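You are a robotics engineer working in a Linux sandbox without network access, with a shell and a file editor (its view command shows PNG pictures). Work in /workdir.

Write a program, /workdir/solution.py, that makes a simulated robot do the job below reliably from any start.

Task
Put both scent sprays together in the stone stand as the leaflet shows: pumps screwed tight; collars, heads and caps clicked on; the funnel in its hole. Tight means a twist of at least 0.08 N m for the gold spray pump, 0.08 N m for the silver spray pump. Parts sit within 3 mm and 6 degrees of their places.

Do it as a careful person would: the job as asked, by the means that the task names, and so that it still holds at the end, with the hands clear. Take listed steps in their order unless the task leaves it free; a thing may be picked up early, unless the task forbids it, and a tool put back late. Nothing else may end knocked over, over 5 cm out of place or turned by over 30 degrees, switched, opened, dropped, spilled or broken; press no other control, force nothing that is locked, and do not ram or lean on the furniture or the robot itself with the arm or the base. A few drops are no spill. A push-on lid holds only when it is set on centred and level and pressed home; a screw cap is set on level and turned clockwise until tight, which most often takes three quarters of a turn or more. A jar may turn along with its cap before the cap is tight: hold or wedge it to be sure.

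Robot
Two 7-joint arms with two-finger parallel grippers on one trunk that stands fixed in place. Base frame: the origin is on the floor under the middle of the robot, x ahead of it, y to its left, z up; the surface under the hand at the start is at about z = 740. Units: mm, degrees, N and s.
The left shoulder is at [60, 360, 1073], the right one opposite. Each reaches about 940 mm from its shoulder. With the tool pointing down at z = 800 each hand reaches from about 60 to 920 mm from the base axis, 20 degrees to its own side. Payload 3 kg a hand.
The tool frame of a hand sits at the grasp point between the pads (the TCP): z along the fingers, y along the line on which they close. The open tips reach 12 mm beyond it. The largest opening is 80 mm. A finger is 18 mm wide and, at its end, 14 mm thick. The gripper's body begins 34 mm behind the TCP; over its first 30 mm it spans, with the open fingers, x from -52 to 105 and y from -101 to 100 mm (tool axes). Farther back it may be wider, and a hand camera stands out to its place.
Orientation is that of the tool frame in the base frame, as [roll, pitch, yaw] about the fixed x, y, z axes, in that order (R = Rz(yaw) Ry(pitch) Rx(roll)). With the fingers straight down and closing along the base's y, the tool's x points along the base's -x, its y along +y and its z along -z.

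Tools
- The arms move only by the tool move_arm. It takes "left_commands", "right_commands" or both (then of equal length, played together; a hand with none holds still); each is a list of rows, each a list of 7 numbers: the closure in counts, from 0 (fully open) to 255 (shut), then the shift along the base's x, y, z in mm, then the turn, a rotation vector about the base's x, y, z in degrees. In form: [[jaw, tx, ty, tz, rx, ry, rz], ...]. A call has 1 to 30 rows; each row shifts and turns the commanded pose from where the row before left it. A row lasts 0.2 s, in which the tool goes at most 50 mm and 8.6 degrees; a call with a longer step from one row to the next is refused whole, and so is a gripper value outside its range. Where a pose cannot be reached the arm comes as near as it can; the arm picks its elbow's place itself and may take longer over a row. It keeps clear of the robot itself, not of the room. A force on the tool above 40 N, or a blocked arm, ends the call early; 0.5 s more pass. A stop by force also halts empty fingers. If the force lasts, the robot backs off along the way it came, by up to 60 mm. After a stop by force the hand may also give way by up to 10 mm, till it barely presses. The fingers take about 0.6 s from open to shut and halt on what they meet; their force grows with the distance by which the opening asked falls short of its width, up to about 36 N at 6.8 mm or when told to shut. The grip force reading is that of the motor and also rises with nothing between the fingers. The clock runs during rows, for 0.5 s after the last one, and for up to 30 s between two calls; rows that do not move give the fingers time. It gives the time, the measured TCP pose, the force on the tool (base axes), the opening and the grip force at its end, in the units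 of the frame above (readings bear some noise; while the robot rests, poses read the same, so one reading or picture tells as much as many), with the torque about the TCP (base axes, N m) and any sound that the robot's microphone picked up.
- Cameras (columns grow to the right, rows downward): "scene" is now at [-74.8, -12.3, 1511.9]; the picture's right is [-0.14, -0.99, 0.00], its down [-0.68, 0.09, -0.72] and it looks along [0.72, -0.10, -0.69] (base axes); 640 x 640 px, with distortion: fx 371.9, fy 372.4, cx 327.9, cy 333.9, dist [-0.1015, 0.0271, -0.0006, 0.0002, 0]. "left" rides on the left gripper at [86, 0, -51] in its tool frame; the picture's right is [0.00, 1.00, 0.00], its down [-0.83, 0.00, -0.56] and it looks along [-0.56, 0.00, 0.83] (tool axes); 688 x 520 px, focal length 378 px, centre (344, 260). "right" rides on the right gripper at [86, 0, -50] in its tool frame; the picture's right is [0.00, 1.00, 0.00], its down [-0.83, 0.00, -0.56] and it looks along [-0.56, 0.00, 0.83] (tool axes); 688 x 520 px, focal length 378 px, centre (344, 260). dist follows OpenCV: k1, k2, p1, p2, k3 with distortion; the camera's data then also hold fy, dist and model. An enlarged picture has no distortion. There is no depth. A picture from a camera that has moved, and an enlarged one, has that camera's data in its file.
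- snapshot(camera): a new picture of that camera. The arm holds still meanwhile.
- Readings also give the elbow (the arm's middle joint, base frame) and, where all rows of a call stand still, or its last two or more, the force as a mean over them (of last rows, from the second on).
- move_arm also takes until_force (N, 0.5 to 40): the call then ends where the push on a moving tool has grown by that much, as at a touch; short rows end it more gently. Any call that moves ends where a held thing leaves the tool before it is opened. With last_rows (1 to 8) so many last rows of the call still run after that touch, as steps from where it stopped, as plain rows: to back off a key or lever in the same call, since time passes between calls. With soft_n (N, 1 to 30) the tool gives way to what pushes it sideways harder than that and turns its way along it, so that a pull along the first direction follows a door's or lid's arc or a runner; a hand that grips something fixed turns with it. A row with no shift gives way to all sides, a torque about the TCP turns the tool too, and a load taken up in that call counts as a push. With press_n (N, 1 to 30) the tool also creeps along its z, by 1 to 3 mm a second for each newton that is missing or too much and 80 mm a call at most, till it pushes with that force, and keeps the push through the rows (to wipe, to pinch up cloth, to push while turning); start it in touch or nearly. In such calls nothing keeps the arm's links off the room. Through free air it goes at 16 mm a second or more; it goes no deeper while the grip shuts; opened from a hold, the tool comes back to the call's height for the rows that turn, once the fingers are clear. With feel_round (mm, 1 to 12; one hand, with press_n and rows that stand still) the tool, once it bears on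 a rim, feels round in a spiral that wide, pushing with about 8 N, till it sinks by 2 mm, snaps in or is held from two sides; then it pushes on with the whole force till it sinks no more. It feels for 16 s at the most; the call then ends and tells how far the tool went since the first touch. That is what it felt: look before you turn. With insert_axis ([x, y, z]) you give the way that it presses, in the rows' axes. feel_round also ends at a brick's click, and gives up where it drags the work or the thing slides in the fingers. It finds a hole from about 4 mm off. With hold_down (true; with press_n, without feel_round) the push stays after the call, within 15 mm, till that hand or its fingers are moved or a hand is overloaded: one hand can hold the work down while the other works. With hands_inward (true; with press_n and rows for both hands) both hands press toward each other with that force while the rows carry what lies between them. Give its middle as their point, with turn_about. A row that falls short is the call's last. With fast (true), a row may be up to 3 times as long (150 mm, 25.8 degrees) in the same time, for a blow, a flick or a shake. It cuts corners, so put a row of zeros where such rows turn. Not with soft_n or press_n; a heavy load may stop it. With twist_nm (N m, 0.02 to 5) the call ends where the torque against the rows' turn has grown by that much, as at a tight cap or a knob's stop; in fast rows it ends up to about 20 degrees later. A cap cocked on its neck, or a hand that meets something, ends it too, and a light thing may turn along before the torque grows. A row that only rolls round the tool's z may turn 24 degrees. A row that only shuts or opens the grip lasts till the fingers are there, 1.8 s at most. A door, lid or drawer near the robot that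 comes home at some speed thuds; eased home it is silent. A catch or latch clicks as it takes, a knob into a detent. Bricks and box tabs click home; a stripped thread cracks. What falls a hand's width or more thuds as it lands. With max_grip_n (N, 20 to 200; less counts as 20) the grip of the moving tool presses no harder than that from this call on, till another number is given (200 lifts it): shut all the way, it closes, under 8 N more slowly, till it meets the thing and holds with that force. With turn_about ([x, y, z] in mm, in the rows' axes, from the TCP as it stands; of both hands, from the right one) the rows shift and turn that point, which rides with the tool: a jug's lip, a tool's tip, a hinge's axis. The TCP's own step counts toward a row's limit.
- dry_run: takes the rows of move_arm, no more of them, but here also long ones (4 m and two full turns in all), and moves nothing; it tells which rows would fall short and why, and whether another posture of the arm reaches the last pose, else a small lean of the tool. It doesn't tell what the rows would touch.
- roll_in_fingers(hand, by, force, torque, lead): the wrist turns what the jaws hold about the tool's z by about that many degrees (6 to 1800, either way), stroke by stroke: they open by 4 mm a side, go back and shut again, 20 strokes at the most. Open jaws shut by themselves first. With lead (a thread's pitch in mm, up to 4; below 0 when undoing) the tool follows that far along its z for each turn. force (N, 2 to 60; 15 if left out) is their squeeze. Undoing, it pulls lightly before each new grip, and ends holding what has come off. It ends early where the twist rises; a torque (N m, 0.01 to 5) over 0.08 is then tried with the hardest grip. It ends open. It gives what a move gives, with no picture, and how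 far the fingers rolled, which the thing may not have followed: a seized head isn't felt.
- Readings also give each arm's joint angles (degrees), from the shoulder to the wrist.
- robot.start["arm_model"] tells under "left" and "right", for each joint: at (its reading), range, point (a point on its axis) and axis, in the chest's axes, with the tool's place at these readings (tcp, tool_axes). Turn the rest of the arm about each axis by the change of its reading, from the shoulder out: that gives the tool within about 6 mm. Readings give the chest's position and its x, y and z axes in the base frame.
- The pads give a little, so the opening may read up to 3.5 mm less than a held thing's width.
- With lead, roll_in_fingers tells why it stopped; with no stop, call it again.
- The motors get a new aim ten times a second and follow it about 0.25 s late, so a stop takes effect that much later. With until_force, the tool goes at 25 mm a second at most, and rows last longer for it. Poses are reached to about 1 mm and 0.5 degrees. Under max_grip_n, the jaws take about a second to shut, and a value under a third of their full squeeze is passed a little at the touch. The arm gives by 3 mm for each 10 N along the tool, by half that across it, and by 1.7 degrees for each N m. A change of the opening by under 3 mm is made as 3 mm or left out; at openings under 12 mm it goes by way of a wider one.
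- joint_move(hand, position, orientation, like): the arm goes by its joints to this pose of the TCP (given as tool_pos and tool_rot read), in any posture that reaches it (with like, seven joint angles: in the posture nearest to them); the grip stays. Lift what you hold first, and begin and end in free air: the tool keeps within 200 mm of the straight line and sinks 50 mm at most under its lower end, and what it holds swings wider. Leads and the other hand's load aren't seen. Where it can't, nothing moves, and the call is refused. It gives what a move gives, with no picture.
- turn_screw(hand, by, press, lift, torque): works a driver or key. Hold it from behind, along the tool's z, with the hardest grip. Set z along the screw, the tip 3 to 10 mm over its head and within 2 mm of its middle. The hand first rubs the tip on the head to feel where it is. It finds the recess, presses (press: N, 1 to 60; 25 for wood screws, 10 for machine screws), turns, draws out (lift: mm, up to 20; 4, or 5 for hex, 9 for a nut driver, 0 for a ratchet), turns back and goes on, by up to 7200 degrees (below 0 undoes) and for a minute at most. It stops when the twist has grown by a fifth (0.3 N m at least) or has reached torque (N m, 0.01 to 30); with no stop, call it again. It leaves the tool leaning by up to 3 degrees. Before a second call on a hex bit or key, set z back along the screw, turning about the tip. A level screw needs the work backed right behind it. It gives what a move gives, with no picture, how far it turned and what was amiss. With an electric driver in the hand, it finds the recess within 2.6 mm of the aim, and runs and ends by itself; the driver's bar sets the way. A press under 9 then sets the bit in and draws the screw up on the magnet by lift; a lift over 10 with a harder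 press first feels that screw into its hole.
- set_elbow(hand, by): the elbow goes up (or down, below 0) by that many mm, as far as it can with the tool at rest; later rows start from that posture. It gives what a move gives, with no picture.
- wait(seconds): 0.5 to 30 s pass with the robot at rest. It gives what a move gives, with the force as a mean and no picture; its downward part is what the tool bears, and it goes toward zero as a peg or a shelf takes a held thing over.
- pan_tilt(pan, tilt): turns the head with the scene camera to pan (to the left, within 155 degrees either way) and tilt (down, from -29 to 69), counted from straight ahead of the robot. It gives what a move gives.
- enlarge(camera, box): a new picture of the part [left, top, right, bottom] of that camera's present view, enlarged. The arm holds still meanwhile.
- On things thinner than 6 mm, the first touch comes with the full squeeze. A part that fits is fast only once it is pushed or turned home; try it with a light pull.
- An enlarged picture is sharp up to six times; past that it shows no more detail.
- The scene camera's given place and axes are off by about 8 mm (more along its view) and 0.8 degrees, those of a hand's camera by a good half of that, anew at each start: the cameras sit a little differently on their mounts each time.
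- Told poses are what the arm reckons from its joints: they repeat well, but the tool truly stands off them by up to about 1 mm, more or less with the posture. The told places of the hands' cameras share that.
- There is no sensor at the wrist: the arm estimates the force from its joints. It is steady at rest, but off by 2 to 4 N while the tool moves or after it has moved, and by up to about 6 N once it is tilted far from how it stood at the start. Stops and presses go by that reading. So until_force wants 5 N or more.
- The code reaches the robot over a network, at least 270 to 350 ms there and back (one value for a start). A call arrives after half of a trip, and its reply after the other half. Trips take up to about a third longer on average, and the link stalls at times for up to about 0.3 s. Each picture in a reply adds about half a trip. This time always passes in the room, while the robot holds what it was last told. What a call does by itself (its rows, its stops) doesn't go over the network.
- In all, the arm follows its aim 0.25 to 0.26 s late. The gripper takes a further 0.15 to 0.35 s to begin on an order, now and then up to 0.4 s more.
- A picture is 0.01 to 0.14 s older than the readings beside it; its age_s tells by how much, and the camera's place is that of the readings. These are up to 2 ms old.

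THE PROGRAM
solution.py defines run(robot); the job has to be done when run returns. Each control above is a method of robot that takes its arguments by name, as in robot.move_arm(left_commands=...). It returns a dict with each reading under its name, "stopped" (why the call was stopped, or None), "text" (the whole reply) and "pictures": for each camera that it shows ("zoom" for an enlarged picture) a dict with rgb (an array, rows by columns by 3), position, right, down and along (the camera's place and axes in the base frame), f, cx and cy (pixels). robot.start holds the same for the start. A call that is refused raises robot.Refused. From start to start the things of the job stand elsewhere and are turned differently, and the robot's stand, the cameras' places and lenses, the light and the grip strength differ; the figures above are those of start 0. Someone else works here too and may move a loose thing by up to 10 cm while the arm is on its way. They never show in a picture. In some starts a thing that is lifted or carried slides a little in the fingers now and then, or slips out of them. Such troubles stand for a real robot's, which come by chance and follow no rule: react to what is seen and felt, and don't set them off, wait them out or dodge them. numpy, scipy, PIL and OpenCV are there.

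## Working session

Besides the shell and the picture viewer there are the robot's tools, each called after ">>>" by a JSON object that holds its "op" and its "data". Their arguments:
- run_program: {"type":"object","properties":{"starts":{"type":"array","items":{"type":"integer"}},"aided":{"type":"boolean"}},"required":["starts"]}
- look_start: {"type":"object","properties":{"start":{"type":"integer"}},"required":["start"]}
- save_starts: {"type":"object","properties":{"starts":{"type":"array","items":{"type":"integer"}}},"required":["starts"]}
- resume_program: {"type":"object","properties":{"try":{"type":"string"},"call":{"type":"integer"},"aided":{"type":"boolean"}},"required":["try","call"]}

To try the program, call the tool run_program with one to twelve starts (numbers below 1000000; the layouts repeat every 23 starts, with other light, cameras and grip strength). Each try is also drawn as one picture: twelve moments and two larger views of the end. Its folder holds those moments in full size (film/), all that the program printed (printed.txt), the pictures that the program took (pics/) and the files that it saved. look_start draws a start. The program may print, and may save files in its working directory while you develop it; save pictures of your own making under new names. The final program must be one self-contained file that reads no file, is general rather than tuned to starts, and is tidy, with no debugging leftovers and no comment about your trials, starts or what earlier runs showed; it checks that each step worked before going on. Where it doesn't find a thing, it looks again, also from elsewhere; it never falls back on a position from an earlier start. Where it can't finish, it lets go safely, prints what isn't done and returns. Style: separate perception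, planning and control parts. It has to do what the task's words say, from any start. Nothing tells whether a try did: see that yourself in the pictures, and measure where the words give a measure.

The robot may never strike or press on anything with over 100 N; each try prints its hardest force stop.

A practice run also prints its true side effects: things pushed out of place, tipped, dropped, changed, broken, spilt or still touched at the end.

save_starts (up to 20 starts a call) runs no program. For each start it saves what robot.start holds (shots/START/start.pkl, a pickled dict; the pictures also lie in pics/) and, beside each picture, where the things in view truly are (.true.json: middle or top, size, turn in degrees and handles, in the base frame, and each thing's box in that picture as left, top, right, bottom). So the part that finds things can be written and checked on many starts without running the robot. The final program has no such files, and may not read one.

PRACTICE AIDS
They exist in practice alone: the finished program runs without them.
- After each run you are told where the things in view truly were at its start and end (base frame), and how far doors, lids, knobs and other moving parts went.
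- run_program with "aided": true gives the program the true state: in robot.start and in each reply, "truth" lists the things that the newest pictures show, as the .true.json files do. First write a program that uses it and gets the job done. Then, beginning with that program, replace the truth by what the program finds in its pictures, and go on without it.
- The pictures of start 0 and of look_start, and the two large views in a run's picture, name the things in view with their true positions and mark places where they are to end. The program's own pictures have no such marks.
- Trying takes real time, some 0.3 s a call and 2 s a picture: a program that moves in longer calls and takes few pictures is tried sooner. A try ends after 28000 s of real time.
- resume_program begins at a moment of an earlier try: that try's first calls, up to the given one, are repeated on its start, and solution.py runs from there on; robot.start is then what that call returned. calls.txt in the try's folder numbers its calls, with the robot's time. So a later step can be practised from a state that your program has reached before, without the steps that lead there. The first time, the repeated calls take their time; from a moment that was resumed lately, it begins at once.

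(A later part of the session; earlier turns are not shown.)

>>> {"op": "run_program", "data": {"starts": [34,37,24,25,27,28,29,33,35,38], "aided": true}}

```text
start 34: the program ran to its end; ended at 991 s after 524 calls; force stops 0; side effects: none; picture: runs/029_start34/film.png
truly, at the start (base frame, mm): stone stand middle [719.0, 83.0, 753.0], turned -82.0 degrees; pink flacon middle [822.0, 185.0, 777.0], turned -41.0 degrees; blue flacon middle [839.0, 297.0, 777.0], turned -100.0 degrees; little funnel middle [785.0, -225.0, 800.0], turned -90.0 degrees; gold spray pump middle [834.0, -23.0, 751.0], turned -102.0 degrees; gold collar middle [513.0, 283.0, 747.0], turned 141.0 degrees; gold spray head middle [638.0, 135.0, 748.0], turned -151.0 degrees; red flacon cap middle [682.0, -138.0, 758.0], turned 139.0 degrees; silver spray pump middle [588.0, -3.0, 751.0], turned 111.0 degrees; silver collar middle [693.0, 274.0, 747.0], turned 173.0 degrees; silver spray head middle [518.0, -54.0, 748.0], turned 67.0 degrees; blue flacon cap middle [718.0, -221.0, 758.0], turned -159.0 degrees
truly, at the end (base frame, mm): stone stand middle [719.0, 83.0, 753.0], turned -82.0 degrees; pink flacon middle [712.0, 135.0, 785.0], turned -82.0 degrees; blue flacon middle [722.0, 65.0, 785.0], turned -82.0 degrees; little funnel middle [729.0, 14.0, 768.0], turned -67.0 degrees; gold spray pump middle [712.0, 135.0, 798.0], turned -75.0 degrees; gold collar middle [712.0, 135.0, 818.0], turned -144.0 degrees; gold spray head middle [712.0, 135.0, 835.0], turned 148.0 degrees; red flacon cap middle [712.0, 135.0, 833.0], turned 125.0 degrees; silver spray pump middle [722.0, 65.0, 798.0], turned 45.0 degrees; silver collar middle [722.0, 65.0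, 818.0], turned 166.0 degrees; silver spray head middle [722.0, 65.0, 837.0], turned 83.0 degrees; blue flacon cap middle [722.0, 65.0, 833.0], turned -145.0 degrees
Both sprays are put together.

start 37: the program ran to its end; ended at 1064 s after 532 calls; force stops 1, the hardest at 40 N; side effects: none; picture: runs/029_start37/film.png
truly, at the start (base frame, mm): stone stand middle [633.0, 63.0, 753.0], turned -171.0 degrees; pink flacon middle [684.0, 333.0, 777.0], turned 98.0 degrees; blue flacon middle [910.0, 430.0, 777.0], turned 28.0 degrees; little funnel middle [785.0, -125.0, 800.0], turned -90.0 degrees; gold spray pump middle [808.0, 265.0, 751.0], turned 52.0 degrees; gold collar middle [592.0, 262.0, 747.0], turned -132.0 degrees; gold spray head middle [533.0, 268.0, 748.0], turned -129.0 degrees; red flacon cap middle [496.0, -14.0, 758.0], turned -73.0 degrees; silver spray pump middle [653.0, -75.0, 751.0], turned 93.0 degrees; silver collar middle [476.0, 356.0, 747.0], turned -125.0 degrees; silver spray head middle [688.0, -121.0, 748.0], turned -89.0 degrees; blue flacon cap middle [706.0, -40.0, 758.0], turned 48.0 degrees
truly, at the end (base frame, mm): stone stand middle [632.0, 63.0, 753.0], turned -171.0 degrees; pink flacon middle [684.0, 71.0, 785.0], turned 98.0 degrees; blue flacon middle [615.0, 60.0, 785.0], turned 9.0 degrees; little funnel middle [563.0, 52.0, 768.0], turned -91.0 degrees; gold collar middle [684.0, 71.0, 818.0], turned -147.0 degrees; red flacon cap middle [684.0, 71.0, 833.0], turned -60.0 degrees; silver spray pump middle [615.0, 60.0, 798.0], turned -41.0 degrees; silver collar middle [615.0, 60.0, 818.0], turned -171.0 degrees; silver spray head middle [615.0, 60.0, 835.0], turned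 -41.0 degrees; blue flacon cap middle [615.0, 60.0, 833.0], turned 19.0 degrees
blue flacon: there is no room for the hand
blue flacon: there is no room for the hand
blue flacon: there is no room for the hand
blue flacon: the blue flacon isn't where it was
Both sprays are put together.

start 24: the program ran to its end; ended at 976 s after 514 calls; force stops 0; side effects: none; picture: runs/029_start24/film.png
truly, at the start (base frame, mm): stone stand middle [650.0, 65.0, 753.0], turned -95.0 degrees; pink flacon middle [618.0, 256.0, 777.0], turned 24.0 degrees; blue flacon middle [729.0, 230.0, 777.0], turned -123.0 degrees; little funnel middle [735.0, -225.0, 800.0], turned -90.0 degrees; gold spray pump middle [574.0, -85.0, 751.0], turned -47.0 degrees; gold collar middle [737.0, 333.0, 747.0], turned -24.0 degrees; gold spray head middle [572.0, -190.0, 748.0], turned 161.0 degrees; red flacon cap middle [483.0, 71.0, 758.0], turned 81.0 degrees; silver spray pump middle [749.0, -30.0, 751.0], turned 34.0 degrees; silver collar middle [743.0, 130.0, 747.0], turned 63.0 degrees; silver spray head middle [639.0, -222.0, 748.0], turned 168.0 degrees; blue flacon cap middle [741.0, 70.0, 758.0], turned 80.0 degrees; scent spray leaflet middle [933.0, 131.0, 873.0], turned -100.0 degrees
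truly, at the end (base frame, mm): stone stand middle [650.0, 65.0, 753.0], turned -95.0 degrees; pink flacon middle [655.0, 116.0, 785.0], turned -5.0 degrees; blue flacon middle [649.0, 48.0, 785.0], turned 175.0 degrees; little funnel middle [644.0, -5.0, 768.0], turned -59.0 degrees; gold collar middle [655.0, 116.0, 818.0], turned -42.0 degrees; red flacon cap middle [655.0, 116.0, 833.0], turned 97.0 degrees; silver spray pump middle [649.0, 48.0, 798.0], turned 30.0 degrees; silver collar middle [649.0, 48.0, 818.0], turned 18.0 degrees; silver spray head middle [649.0, 48.0, 835.0], turned -146.0 degrees; blue flacon cap middle [649.0, 48.0, 833.0], turned 170.0 degrees
Both sprays are put together.

start 25: the program ran to its end; ended at 1019 s after 543 calls; force stops 0; side effects: none; picture: runs/029_start25/film.png
truly, at the start (base frame, mm): stone stand middle [420.0, 17.0, 753.0], turned 5.0 degrees; pink flacon middle [717.0, 234.0, 777.0], turned -49.0 degrees; blue flacon middle [691.0, 47.0, 777.0], turned -72.0 degrees; little funnel middle [735.0, -225.0, 800.0], turned -90.0 degrees; gold spray pump middle [554.0, -172.0, 751.0], turned 125.0 degrees; gold collar middle [567.0, 408.0, 747.0], turned 81.0 degrees; gold spray head middle [699.0, 132.0, 748.0], turned 65.0 degrees; red flacon cap middle [801.0, -90.0, 758.0], turned 164.0 degrees; silver spray pump middle [775.0, 18.0, 751.0], turned 160.0 degrees; silver collar middle [636.0, 471.0, 747.0], turned -125.0 degrees; silver spray head middle [686.0, 386.0, 748.0], turned -169.0 degrees; blue flacon cap middle [649.0, -291.0, 758.0], turned -61.0 degrees; scent spray leaflet middle [944.0, 122.0, 873.0], turned -92.0 degrees
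truly, at the end (base frame, mm): stone stand middle [420.0, 17.0, 753.0], turned 5.0 degrees; pink flacon middle [369.0, 12.0, 785.0], turned -85.0 degrees; blue flacon middle [439.0, 18.0, 785.0], turned -175.0 degrees; little funnel middle [490.0, 23.0, 768.0], turned 166.0 degrees; gold spray pump middle [369.0, 12.0, 798.0], turned 135.0 degrees; gold collar middle [369.0, 12.0, 818.0], turned 35.0 degrees; gold spray head middle [369.0, 12.0, 836.0], turned 35.0 degrees; red flacon cap middle [369.0, 12.0, 833.0], turned -150.0 degrees; silver spray pump middle [439.0, 18.0, 798.0], turned -135.0 degrees; silver collar middle [439.0, 18.0, 818.0], turned -164.0 degrees; silver spray head middle [439.0, 18.0, 835.0], turned 148.0 degrees; blue flacon cap middle [439.0, 18.0, 833.0], turned -15.0 degrees
silver collar: it slipped out of the fingers
Both sprays are put together.

start 27: the program ran to its end; ended at 1045 s after 519 calls; force stops 0; side effects: none; picture: runs/029_start27/film.png
truly, at the start (base frame, mm): stone stand middle [455.0, 39.0, 753.0], turned 89.0 degrees; pink flacon middle [540.0, 366.0, 777.0], turned -123.0 degrees; blue flacon middle [695.0, 389.0, 777.0], turned 143.0 degrees; little funnel middle [735.0, -275.0, 800.0], turned -90.0 degrees; gold spray pump middle [668.0, 109.0, 751.0], turned -17.0 degrees; gold collar middle [654.0, 255.0, 747.0], turned 70.0 degrees; gold spray head middle [574.0, 116.0, 748.0], turned 54.0 degrees; red flacon cap middle [644.0, -254.0, 758.0], turned 130.0 degrees; silver spray pump middle [712.0, 18.0, 751.0], turned 168.0 degrees; silver collar middle [786.0, 27.0, 747.0], turned 172.0 degrees; silver spray head middle [618.0, -58.0, 748.0], turned 97.0 degrees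; blue flacon cap middle [816.0, -204.0, 758.0], turned -38.0 degrees
truly, at the end (base frame, mm): stone stand middle [455.0, 39.0, 753.0], turned 89.0 degrees; pink flacon middle [454.0, -13.0, 785.0], turned 179.0 degrees; blue flacon middle [456.0, 57.0, 785.0], turned 89.0 degrees; little funnel middle [457.0, 109.0, 768.0], turned -75.0 degrees; gold spray head middle [454.0, -14.0, 835.0], turned 71.0 degrees; red flacon cap middle [454.0, -13.0, 833.0], turned -170.0 degrees; silver spray pump middle [456.0, 57.0, 798.0], turned -119.0 degrees; silver collar middle [456.0, 57.0, 818.0], turned 132.0 degrees; silver spray head middle [456.0, 57.0, 835.0], turned 93.0 degrees; blue flacon cap middle [456.0, 57.0, 833.0], turned 52.0 degrees
silver pump: the silver pump isn't where it was
Both sprays are put together.

start 28: the program ran to its end; ended at 929 s after 519 calls; force stops 0; side effects: none; picture: runs/029_start28/film.png
truly, at the start (base frame, mm): stone stand middle [484.0, -87.0, 753.0], turned -90.0 degrees; pink flacon middle [618.0, 23.0, 777.0], turned -126.0 degrees; blue flacon middle [530.0, 248.0, 777.0], turned 102.0 degrees; little funnel middle [735.0, -325.0, 800.0], turned -90.0 degrees; gold spray pump middle [618.0, 172.0, 751.0], turned -151.0 degrees; gold collar middle [714.0, 406.0, 747.0], turned 67.0 degrees; gold spray head middle [673.0, 80.0, 748.0], turned -29.0 degrees; red flacon cap middle [598.0, -99.0, 758.0], turned -99.0 degrees; silver spray pump middle [664.0, -242.0, 751.0], turned 44.0 degrees; silver collar middle [659.0, 288.0, 747.0], turned -77.0 degrees; silver spray head middle [581.0, 103.0, 748.0], turned -49.0 degrees; blue flacon cap middle [530.0, -331.0, 758.0], turned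 149.0 degrees
truly, at the end (base frame, mm): stone stand middle [485.0, -87.0, 753.0], turned -90.0 degrees; pink flacon middle [486.0, -35.0, 785.0], turned -90.0 degrees; blue flacon middle [485.0, -105.0, 785.0], turned 90.0 degrees; little funnel middle [484.0, -157.0, 768.0], turned 121.0 degrees; gold spray pump middle [486.0, -35.0, 798.0], turned -109.0 degrees; gold collar middle [486.0, -35.0, 818.0], turned 20.0 degrees; gold spray head middle [486.0, -35.0, 835.0], turned -44.0 degrees; red flacon cap middle [486.0, -35.0, 833.0], turned -144.0 degrees; silver collar middle [485.0, -105.0, 818.0], turned -107.0 degrees; blue flacon cap middle [485.0, -105.0, 833.0], turned -180.0 degrees
silver collar: it slipped out of the fingers
Both sprays are put together.

start 29: the program ran to its end; ended at 934 s after 517 calls; force stops 0; side effects: none; picture: runs/029_start29/film.png
truly, at the start (base frame, mm): stone stand middle [658.0, 243.0, 753.0], turned 175.0 degrees; pink flacon middle [803.0, 213.0, 777.0], turned -113.0 degrees; blue flacon middle [856.0, 346.0, 777.0], turned -78.0 degrees; little funnel middle [785.0, -275.0, 800.0], turned -90.0 degrees; gold spray pump middle [732.0, 149.0, 751.0], turned -28.0 degrees; gold collar middle [641.0, 111.0, 747.0], turned -6.0 degrees; gold spray head middle [561.0, 108.0, 748.0], turned 109.0 degrees; red flacon cap middle [654.0, 1.0, 758.0], turned 34.0 degrees; silver spray pump middle [577.0, -213.0, 751.0], turned -118.0 degrees; silver collar middle [750.0, 62.0, 747.0], turned 129.0 degrees; silver spray head middle [650.0, -50.0, 748.0], turned -177.0 degrees; blue flacon cap middle [605.0, -124.0, 758.0], turned 122.0 degrees; scent spray leaflet middle [974.0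, -36.0, 873.0], turned -100.0 degrees
truly, at the end (base frame, mm): stone stand middle [658.0, 242.0, 753.0], turned 175.0 degrees; pink flacon middle [710.0, 238.0, 785.0], turned 175.0 degrees; blue flacon middle [641.0, 244.0, 785.0], turned -95.0 degrees; little funnel middle [588.0, 248.0, 768.0], turned -28.0 degrees; gold collar middle [710.0, 238.0, 818.0], turned 14.0 degrees; red flacon cap middle [710.0, 238.0, 833.0], turned 49.0 degrees; silver spray pump middle [641.0, 244.0, 798.0], turned 75.0 degrees; silver collar middle [641.0, 244.0, 818.0], turned 112.0 degrees; silver spray head middle [641.0, 244.0, 835.0], turned -116.0 degrees; blue flacon cap middle [641.0, 244.0, 833.0], turned 122.0 degrees
silver pump: it isn't between the fingers
funnel: the funnel isn't where it was
Both sprays are put together.

start 33: the program ran to its end; ended at 899 s after 524 calls; force stops 0; side effects: none; picture: runs/029_start33/film.png
truly, at the start (base frame, mm): stone stand middle [621.0, 207.0, 753.0], turned 0.0 degrees; pink flacon middle [676.0, 298.0, 777.0], turned -126.0 degrees; blue flacon middle [446.0, 203.0, 777.0], turned 56.0 degrees; little funnel middle [735.0, -175.0, 800.0], turned -90.0 degrees; gold spray pump middle [456.0, -28.0, 751.0], turned 147.0 degrees; gold collar middle [754.0, 330.0, 747.0], turned -120.0 degrees; gold spray head middle [564.0, -197.0, 748.0], turned 128.0 degrees; red flacon cap middle [657.0, -196.0, 758.0], turned -97.0 degrees; silver spray pump middle [635.0, -117.0, 751.0], turned -57.0 degrees; silver collar middle [710.0, 414.0, 747.0], turned -167.0 degrees; silver spray head middle [632.0, 24.0, 748.0], turned -111.0 degrees; blue flacon cap middle [693.0, 97.0, 758.0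], turned -158.0 degrees
truly, at the end (base frame, mm): stone stand middle [621.0, 207.0, 753.0], turned 0.0 degrees; pink flacon middle [569.0, 208.0, 785.0], turned -180.0 degrees; blue flacon middle [640.0, 207.0, 785.0], turned 0.0 degrees; little funnel middle [691.0, 207.0, 768.0], turned -179.0 degrees; gold collar middle [569.0, 208.0, 818.0], turned -135.0 degrees; red flacon cap middle [569.0, 208.0, 833.0], turned -98.0 degrees; silver collar middle [640.0, 207.0, 818.0], turned 166.0 degrees; blue flacon cap middle [640.0, 207.0, 833.0], turned -171.0 degrees
gold pump: it slipped out of the fingers
Both sprays are put together.

start 35: the program ran to its end; ended at 989 s after 526 calls; force stops 0; side effects: none; picture: runs/029_start35/film.png
truly, at the start (base frame, mm): stone stand middle [692.0, -50.0, 753.0], turned 2.0 degrees; pink flacon middle [731.0, 39.0, 777.0], turned 179.0 degrees; blue flacon middle [809.0, 138.0, 777.0], turned 59.0 degrees; little funnel middle [735.0, -275.0, 800.0], turned -90.0 degrees; gold spray pump middle [678.0, 105.0, 751.0], turned -81.0 degrees; gold collar middle [732.0, 142.0, 747.0], turned -157.0 degrees; gold spray head middle [647.0, 212.0, 748.0], turned 33.0 degrees; red flacon cap middle [523.0, 34.0, 758.0], turned 21.0 degrees; silver spray pump middle [783.0, -178.0, 751.0], turned 132.0 degrees; silver collar middle [656.0, 427.0, 747.0], turned -91.0 degrees; silver spray head middle [535.0, 83.0, 748.0], turned -9.0 degrees; blue flacon cap middle [908.0, -170.0, 758.0], turned 95.0 degrees
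truly, at the end (base frame, mm): stone stand middle [692.0, -50.0, 753.0], turned 2.0 degrees; pink flacon middle [641.0, -51.0, 785.0], turned 92.0 degrees; blue flacon middle [711.0, -49.0, 785.0], turned 2.0 degrees; little funnel middle [762.0, -48.0, 768.0], turned 135.0 degrees; gold spray pump middle [641.0, -51.0, 798.0], turned 31.0 degrees; gold collar middle [641.0, -51.0, 818.0], turned 149.0 degrees; gold spray head middle [641.0, -51.0, 835.0], turned 18.0 degrees; red flacon cap middle [641.0, -51.0, 833.0], turned 5.0 degrees; silver spray pump middle [711.0, -49.0, 798.0], turned -31.0 degrees; silver collar middle [711.0, -49.0, 818.0], turned -89.0 degrees; blue flacon cap middle [711.0, -49.0, 833.0], turned 169.0 degrees
gold collar: the gold collar isn't where it was
Both sprays are put together.

start 38: the program ran to its end; ended at 1127 s after 546 calls; force stops 0; side effects: none; picture: runs/029_start38/film.png
truly, at the start (base frame, mm): stone stand middle [764.0, 240.0, 753.0], turned 90.0 degrees; pink flacon middle [563.0, 348.0, 777.0], turned -98.0 degrees; blue flacon middle [815.0, 404.0, 777.0], turned -58.0 degrees; little funnel middle [785.0, -125.0, 800.0], turned -90.0 degrees; gold spray pump middle [675.0, 94.0, 751.0], turned -139.0 degrees; gold collar middle [444.0, 286.0, 747.0], turned -139.0 degrees; gold spray head middle [668.0, -190.0, 748.0], turned 115.0 degrees; red flacon cap middle [600.0, 165.0, 758.0], turned 57.0 degrees; silver spray pump middle [676.0, 181.0, 751.0], turned 52.0 degrees; silver collar middle [642.0, 263.0, 747.0], turned -79.0 degrees; silver spray head middle [670.0, 311.0, 748.0], turned 138.0 degrees; blue flacon cap middle [506.0, 113.0, 758.0], turned 155.0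 degrees
truly, at the end (base frame, mm): stone stand middle [765.0, 240.0, 753.0], turned 90.0 degrees; pink flacon middle [764.0, 189.0, 785.0], turned 0.0 degrees; blue flacon middle [765.0, 258.0, 785.0], turned 179.0 degrees; little funnel middle [765.0, 310.0, 768.0], turned -107.0 degrees; gold collar middle [764.0, 189.0, 818.0], turned 100.0 degrees; red flacon cap middle [764.0, 189.0, 833.0], turned 89.0 degrees; silver collar middle [765.0, 258.0, 818.0], turned -61.0 degrees; blue flacon cap middle [765.0, 258.0, 833.0], turned 169.0 degrees
Both sprays are put together.
```

```bash
cd /workdir && ls && wc -l src/*.py && cat build.py && awk 'length > 120 {c++} END {print c" long lines"}' src/*.py
```

```text
build.py
ctx.sh
dev
dv.py
ed.py
lg.sh
lib.py
mk.sh
mont.py
pics
runs
rv.py
shots
show.py
solution.py
src
st.sh
start0
tmp
   25 src/00_head.py
  237 src/10_shapes.py
  142 src/15_things.py
  235 src/20_fit.py
  134 src/25_find.py
  151 src/27_camera.py
  410 src/30_plan.py
  125 src/40_arm.py
  368 src/50_job.py
 1827 total
import glob,sys
src=''.join(open(f).read() for f in sorted(glob.glob('/workdir/src/*.py')))
open('/workdir/lib.py','w').write(src)
extra=''.join(open('/workdir/dev/'+f).read() for f in sys.argv[1:])
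open('/workdir/solution.py','w').write(src+extra)
6 long lines
```

```bash
cd /workdir && cat src/00_head.py src/10_shapes.py src/15_things.py
```

```text
"""Puts two scent sprays together in their stone stand, as the leaflet shows.

The file has five parts:
  1. Shapes      what the things and the hand look like
  2. Perception  finds things in pictures by fitting these shapes to edges
  3. Planning    chooses arm, grip and way so that nothing is hit
  4. Control     moves the arms
  5. The job     the steps of the leaflet, each of them checked

Lengths are in mm and angles in degrees. A pose is a 4 x 4 matrix.
"""
import copy
import functools
import itertools
import math
from dataclasses import dataclass

import cv2
import numpy as np
from numpy.linalg import inv as inverse
from scipy.optimize import least_squares
from scipy.spatial import ConvexHull
from scipy.spatial.transform import Rotation


# =============================================================================
# 1. Shapes
# =============================================================================

UP = np.array([0.0, 0.0, 1.0])


def pose(position=(0, 0, 0), rotation=None):
    matrix = np.eye(4)
    matrix[:3, 3] = position
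    if rotation is not None:
        matrix[:3, :3] = rotation
    return matrix


def turn(vector):
    """The rotation matrix of a rotation vector."""
    return cv2.Rodrigues(np.radians(np.asarray(vector, float)))[0]


def turn_between(start, end):
    """The rotation vector that takes one orientation to another."""
    return Rotation.from_matrix(end[:3, :3] @ start[:3, :3].T).as_rotvec(degrees=True)


def spun(angle):
    return pose(rotation=turn([0, 0, angle]))


def nudged(matrix, change):
    """A pose shifted by change[:3] and turned about its origin by change[3:]."""
    return pose(matrix[:3, 3] + change[:3], turn(change[3:]) @ matrix[:3, :3])


def apply(matrix, points):
    return np.asarray(points, float) @ matrix[:3, :3].T + matrix[:3, 3]


def heading(vector):
    return math.degrees(math.atan2(vector[1], vector[0]))


def lean_of(matrix):
    """How far a thing's axis is from upright."""
    return math.degrees(math.acos(np.clip(matrix[2, 2], -1, 1)))


def wrapped(angle, period=360):
    return (angle + period / 2) % period - period / 2


def ring(radius, z, count=48, x=0.0):
    angles = np.linspace(0, 2 * np.pi, count, endpoint=False)
    return np.column_stack([x + radius * np.cos(angles), radius * np.sin(angles), np.full(count, z)])


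def along_line(start, end, spacing):
    """Evenly spaced points of a line, and its direction at each of them."""
    start, end = np.asarray(start, float), np.asarray(end, float)
    length = np.linalg.norm(end - start)
    count = max(1, round(length / spacing))
    shares = (np.arange(count) + 0.5) / count
    return start + shares[:, None] * (end - start), np.tile((end - start) / length, (count, 1))


class Piece:
    """A convex solid, given by its corners."""

    def __init__(self, corners):
        self.hull = ConvexHull(corners)
        self.corners = self.hull.points[self.hull.vertices]
        self.planes = np.unique(self.hull.equations.round(5), axis=0)

    def edges(self):
        """Each edge: its two ends and the normals of the faces that meet there."""
        normals = self.hull.equations[:, :3]
        for face, (corners, others) in enumerate(zip(self.hull.simplices, self.hull.neighbors)):
            for k, other in enumerate(others):
                if face < other and normals[face] @ normals[other] < 0.99999:
                    yield *self.hull.points[np.delete(corners, k)], normals[face], normals[other]

    def distance(self, points):
        """About how far outside the piece the points lie; below zero inside."""
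        return (points @ self.planes[:, :3].T + self.planes[:, 3]).max(axis=-1)

    def hides(self, points, eye, margin):
        """Whether the piece, grown by a margin, lies between the points and the eye."""
        at_point = points @ self.planes[:, :3].T + self.planes[:, 3] - margin
        rate = self.planes[:, :3] @ eye + self.planes[:, 3] - margin - at_point
        crossing = -at_point / np.where(np.abs(rate) < 1e-9, 1e-9, rate)
        enter = np.where(rate <= -1e-9, crossing, 0).max(axis=1)
        leave = np.where(rate > -1e-9, crossing, 1).min(axis=1)
        return np.maximum(enter, 0) < np.minimum(leave, 1)


def lathe(*profile):
    """A round piece from its (radius, height) pairs."""
    return Piece(np.vstack([ring(radius, z) for radius, z in profile]))


def spaced(reach, step):
    """Values a step apart, as far as 'reach' to either side of zero."""
    return step * np.arange(-round(reach / step), round(reach / step) + 1)


def grid(*values):
    """All combinations of the values, one in each row."""
    return np.stack(np.meshgrid(*values, indexing="ij"), axis=-1).reshape(-1, len(values)).astype(float)


def block(xs, ys, zs, rounding=0.0):
    corners = grid(*[(low + rounding, high - rounding) for low, high in (xs, ys, zs)])
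    ways = grid(*[(-1, -0.4, 0, 0.4, 1)] * 3)
    ways = ways[np.abs(ways).max(axis=1) == 1]
    ways /= np.linalg.norm(ways, axis=1, keepdims=True)
    return Piece((corners[:, None] + rounding * ways).reshape(-1, 3) if rounding else corners)


def loft(*sections):
    """A piece from its level sections, each given as (xs, ys, z)."""
    return Piece(np.vstack([rectangle(*section) for section in sections]))


def prism(outline, ys):
    """A piece from its (x, z) outline."""
    return Piece([(x, y, z) for x, z in outline for y in ys])


def rectangle(xs, ys, z):
    return np.array([[xs[0], ys[0], z], [xs[1], ys[0], z], [xs[1], ys[1], z], [xs[0], ys[1], z]], float)


def loop(points, normal=None):
    """A closed line drawn on a flat face or, with no normal given, round a cylinder."""
    return [(a, b, a * (1, 1, 0) / np.linalg.norm(a[:2]) if normal is None else normal)
            for a, b in zip(points, np.roll(points, -1, axis=0))]


class Shape:
    """Convex pieces and the lines on their faces, as points that may show as edges."""

    def __init__(self, pieces, lines=(), spacing=1.5):
        self.pieces, self.lines = pieces, lines
        edges = [(*edge, edge[2] @ edge[3] < 0.75) for piece in pieces for edge in piece.edges()]
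        edges += [(a, b, normal, normal, True) for a, b, normal in lines]
        samples = [(point, tangent, *faces) for a, b, *faces in edges if math.dist(a, b) > 0.07 * spacing
                   for point, tangent in zip(*along_line(a, b, spacing))]
        self.points, self.tangents, self.normals, self.other_normals, self.sharp = map(np.array, zip(*samples))
        self.corners = np.vstack([piece.corners for piece in pieces] or [self.points])
        self.middle = (self.corners.min(axis=0) + self.corners.max(axis=0)) / 2
        self.radius = np.linalg.norm(self.corners - self.middle, axis=1).max()

    def visible(self, eye):
        """The indices of the edge points that show from an eye (in the shape's frame)."""
        rays = eye - self.points
        rays /= np.linalg.norm(rays, axis=1, keepdims=True)
        one, other = (rays * self.normals).sum(axis=1), (rays * self.other_normals).sum(axis=1)
        index = np.flatnonzero((one * other < 0) | ((np.minimum(one, other) > 0.12) & self.sharp))
        return index[~self.hides(self.points[index], eye, -0.15)]

    def hides(self, points, eye, margin):
        """Whether the shape, grown by a margin, lies between the points and the eye."""
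        rays, to_middle = points - eye, self.middle - eye
        shares = np.clip(rays @ to_middle / (rays * rays).sum(axis=1), 0, 1)
        near = np.linalg.norm(shares[:, None] * rays - to_middle, axis=1) < self.radius + 2 * max(margin, 0)
        hidden = np.zeros(len(points), bool)
        if near.any():
            for piece in self.pieces:
                hidden[near] |= piece.hides(points[near], eye, margin)
        return hidden


def skin(pieces, spacing):
    """Points about a spacing apart all over the surface of some pieces."""
    points = []
    for piece in pieces:
        for corners in piece.hull.points[piece.hull.simplices]:
            shares = grid(*[np.linspace(0, 1, 2 + int(np.ptp(corners, axis=0).max() / spacing * 2))] * 2)
            points.append(corners[0] + shares[shares.sum(axis=1) < 1.001] @ (corners[1:] - corners[0]))
    points = np.vstack(points)
    _, first = np.unique((points / spacing).round(), axis=0, return_index=True)
    return np.vstack([points[first]] + [piece.corners for piece in pieces if len(piece.corners) < 20])


def joined(members, spacing=1.5):
    """One shape made of several (shape, pose) pairs."""
    return Shape([Piece(apply(place, piece.corners)) for shape, place in members for piece in shape.pieces],
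                 [(*apply(place, [a, b]), place[:3, :3] @ normal)
                  for shape, place in members for a, b, normal in shape.lines], spacing)


# Each thing's frame has its origin in the middle of its foot, with z up its axis.
POCKET_PLACES, POCKET_SIDES, POCKET_FLOOR = (-52.0, 18.0), np.array([-17.8, 17.8]), 8.0
HOLE_PLACE, STAND_HEIGHT, RACK_HEIGHT, SPOUT = 70.0, 26.0, 57.5, 15.0

STAND = Shape([block((-95, 95), (-36, 36), (0, STAND_HEIGHT))],
              [line for x in POCKET_PLACES for line in loop(rectangle(x + POCKET_SIDES, POCKET_SIDES, STAND_HEIGHT), UP)]
              + loop(ring(3.6, STAND_HEIGHT, 16, HOLE_PLACE), UP), spacing=3)
RACK = Shape([block((-80, 80), (-20, 20), (0, RACK_HEIGHT))], spacing=3)
LEAFLET = Shape([prism([(-96, 5), (53, 265), (96, 0), (-92, 0)], (-210, 210))],
                loop(apply(pose((-96, 0, 5), turn([0, -60.2, 0])), rectangle((22, 68), (-196, -74), 0.2)),
                     turn([0, -60.2, 0]) @ UP), spacing=6)
FLACON = Shape([block((-16.9, 16.9), (-16.9, 16.9), (0, 62), rounding=2.2), lathe((7, 62), (7, 74))], spacing=2)
PUMP = Shape([lathe((0.9, -0.7), (1.35, 0.3), (1.35, 40)), lathe((1.35, 40), (3.25, 43), (3.25, 56)),
              lathe((10.5, 50), (10.5, 63.1), (9, 64.1)), lathe((2, 64.1), (2, 72.3), (1.4, 73))],
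             loop(ring(7.1, 50), -UP))
COLLAR = Shape([lathe((17.13, 0), (17.13, 4)), lathe((13.76, 4), (13.76, 15))],
               loop(ring(11, 15), UP) + loop(ring(11, 0), -UP))
HEAD = Shape([lathe((7.05, 0), (7.05, 15.1), (6.05, 16.13))], loop(ring(2.3, 0, 16), -UP), spacing=1)
CAP = Shape([lathe((17.08, 0), (17.08, 35.15), (15.07, 37.17))], loop(ring(17.08, 5)) + loop(ring(14, 0), -UP))
FUNNEL = Shape([lathe((2.55, 0), (2.55, 15)), lathe((2.55, 15), (15, 28), (15, 36))], loop(ring(14.45, 36), UP))

# The hand in the tool frame. A finger is given with its pad's face at y = 0.
PAD_MIDDLE, PAD_HALF = 3.0, 8.75
FINGER = Shape([prism([(-9.3, -6.5), (9.3, -6.5), (9.3, 10), (7.3, 12.4), (-7.3, 12.4), (-9.3, 10)], (0, 14.3)),
                loft(((-9.8, 9.8), (8, 15.5), -6.5), ((-12.3, 12.3), (21, 31), -34))], spacing=4)
PALM = Shape([loft(((-18, 18), (-101, 101), -34), ((-27, 27), (-103, 103), -60), ((-32, 32), (-103, 103), -112)),
              block((-53, -25), (-17, 17), (-84, -44))], spacing=20)
HAND_BODY = PALM.pieces + [prism([(90, -50), (112, -75), (92, -92), (70, -66)], (-17, 17)),    # the camera
                           prism([(25, -90), (25, -106), (85, -84), (78, -70)], (-12, 12))]    # its bracket
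FINGER_LINES = np.array([[(-7.69, 0.49, -5.96), (-7.98, 7.47, -6)], [(-6.22, 7.96, -6.39), (9.78, 7.97, -6.38)],
                         [(9.51, 9.42, -5.13), (9.54, 9.42, 7.37)], [(8.05, 1.03, 10.29), (8.38, 9.02, 10.22)],
                         [(-7.99, 0.09, -5.49), (-7.93, 0, -0.09)], [(9.99, 8.44, -7.42), (11.66, 21.22, -29.38)],
                         [(-7.99, 8.33, -7.27), (-10.72, 21.52, -29.17)], [(9.78, 16.15, -7.29), (12.29, 28.37, -29.24)]])


def finger_poses(opening):
    """Where the two fingers are in the tool frame."""
    return [spun(angle) @ pose((0, opening / 2, 0)) for angle in (0, 180)]


def finger_marks(opening):
    """The fingers' lines that a hand's camera sees, in the tool frame."""
    return Shape([], [(*((line + (0, opening / 2, 0)) * (1, side, 1)), np.array([1.0, 0, 0]))
                      for line in FINGER_LINES for side in (1, -1)], spacing=0.8)


TABLE, TALLEST = 740.0, 111.0
WORK_AREA = np.array([[260.0, -660.0], [1060.0, 660.0]])


@dataclass(frozen=True)
class Kind:
    """What is known beforehand of a kind of thing."""
    shape: Shape
    hub: float              # height of the middle of its coloured bulk
    step: float             # how finely to search for it
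    leans: tuple = (0,)     # how its axis can lean when it rests on a flat top
    period: float = 0       # the turn about its axis after which it looks the same; 0 if round
    zones: tuple = ()       # (from, to, width): where along its axis it can be gripped
    free: float = 0         # over its seat by this much, it is clear of everything
    entry: float = 0        # over its seat by this much, it may catch on a rim
    loose: float = 0        # over its seat by this much at most, it has gone in
    home: float = 2.8       # over its seat by this much at most, as seen, it is all the way down
    landing: float = 0      # over its seat by this much, it is let go
    fastening: str = "rest"


KINDS = {
    "leaflet": Kind(LEAFLET, 130, 8, period=360),
    "stand": Kind(STAND, 20, 4, period=360),
    "rack": Kind(RACK, 35, 5, period=180),
    "flacon": Kind(FLACON, 34, 2.5, (0, 90), 90, ((24, 58, 34),), free=18, entry=18, loose=2),
    "pump": Kind(PUMP, 57, 1.8, (90,), 0, ((50, 63, 21),),
                 free=60, entry=20, loose=8.5, landing=4, fastening="screw"),
    "collar": Kind(COLLAR, 7, 1.5, (0, 107, 180), 0, ((4, 15, 27.3), (0, 4, 34)),
                   free=24, entry=15, loose=4, fastening="click"),
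    "head": Kind(HEAD, 9, 1.0, (0, 90, 180), 0, ((0, 15, 14),), free=8, entry=7, loose=6.7, fastening="click"),
    "cap": Kind(CAP, 21, 2.0, (0, 90, 180), 0, ((3, 35, 34),),
                free=30, entry=11, loose=7, home=4.5, fastening="click"),
    "funnel": Kind(FUNNEL, 31, 1.5, (67, 180), 0, ((28, 36, 30),), free=15, entry=15, loose=2),
}


def resting(kind, xy, level, yaw, lean):
    """The pose of a thing that rests on a level with its hub over xy."""
    rotation = turn([0, 0, yaw]) @ turn([0, lean, 0])
    hub = rotation[:, 2] * kind.hub
    return pose((xy[0] - hub[0], xy[1] - hub[1], level - (kind.shape.corners @ rotation[2]).min()), rotation)


class Thing:
    """Something in the room. Its pose is kept relative to what carries it, if anything does."""

    def __init__(self, shape, carrier=None, offset=None):
        self.shape, self.carrier, self.offset = shape, carrier, offset

    @property
    def known(self):
        return self.offset is not None and (self.carrier is None or self.carrier.known)

    @property
    def pose(self):
        return self.offset if self.carrier is None else self.carrier.pose @ self.offset

    def put(self, place, carrier=None):
        self.carrier = carrier
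        self.offset = place if carrier is None else inverse(carrier.pose) @ place

    def rides_on(self, other):
        return self.carrier is not None and (self.carrier is other or self.carrier.rides_on(other))


class Item(Thing):
    """A thing of the job. A part has a seat: a position on its base."""

    def __init__(self, name, colour, base=None, seat=None):
        self.name, self.colour, self.kind = name, colour, KINDS[name.split()[-1]]
        super().__init__(self.kind.shape)
        self.base, self.seat = base, seat
        self.last_pose = None
        self.locked = False     # it was heard to snap or felt to be tight, or needs neither
        self.fastened = False   # and was then seen in its place

    @property
    def hub(self):
        return apply(self.pose, (0, 0, self.kind.hub))

    @property
    def top(self):
        return apply(self.pose, self.shape.corners)[:, 2].max()

    @property
    def bottom(self):
        return apply(self.pose, self.shape.corners)[:, 2].min()

    @property
    def goal(self):
        return self.base.pose @ pose(self.seat)

    def off_seat(self):
        """How far it is beside its seat, how far above it, and how much it leans."""
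        miss = self.pose[:3, 3] - self.goal[:3, 3]
        return math.hypot(*miss[:2]), miss[2], lean_of(self.pose)

    def is_engaged(self):
        """Whether it is lower than the rims on which it could have caught."""
        return self.off_seat()[1] < self.kind.entry - 2

    def is_on_seat(self):
        """Whether it has gone into or onto its seat, fastened or not."""
        beside, above, lean = self.off_seat()
        return (self.is_engaged() or above < self.kind.loose) and above > -3 and beside < 2.5 and lean < 12

    def lose(self):
        if self.known:
            self.last_pose = self.pose
        self.carrier = self.offset = None


class World:
    """The things on the table. The parts are listed in the order of the leaflet's steps."""

    def __init__(self):
        self.leaflet, self.rack, self.stand = Item("leaflet", None), Item("rack", "gold"), Item("stone stand", "grey")
        pink = Item("pink flacon", "red", self.stand, (POCKET_PLACES[0], 0, POCKET_FLOOR))
        blue = Item("blue flacon", "blue", self.stand, (POCKET_PLACES[1], 0, POCKET_FLOOR))
        self.parts = [pink, blue]
        for kind, height in (("pump", 13.6), ("collar", 62), ("head", 79)):
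            self.parts += [Item("gold " + kind, "gold", pink, (0, 0, height)),
                           Item("silver " + kind, "grey", blue, (0, 0, height))]
        self.parts += [Item("red cap", "red", pink, (0, 0, 66)), Item("blue cap", "blue", blue, (0, 0, 66)),
                       Item("funnel", "grey", self.stand, (HOLE_PLACE, 0, STAND_HEIGHT - SPOUT))]
        self.items = [self.leaflet, self.rack, self.stand] + self.parts

    def known(self):
        return [item for item in self.items if item.known]

    def with_riders(self, item):
        return [item] + [other for other in self.items if other.rides_on(item)]

    def whole(self, item):
        """The shape of a thing together with all that sits on it."""
        members = [(item.shape, pose())]
        for rider in self.with_riders(item)[1:]:
            members.append((rider.shape, rider.offset if rider.carrier is item else rider.carrier.offset @ rider.offset))
        return joined(members, max(item.kind.step / 1.6, 1.5)) if members[1:] else item.shape
```

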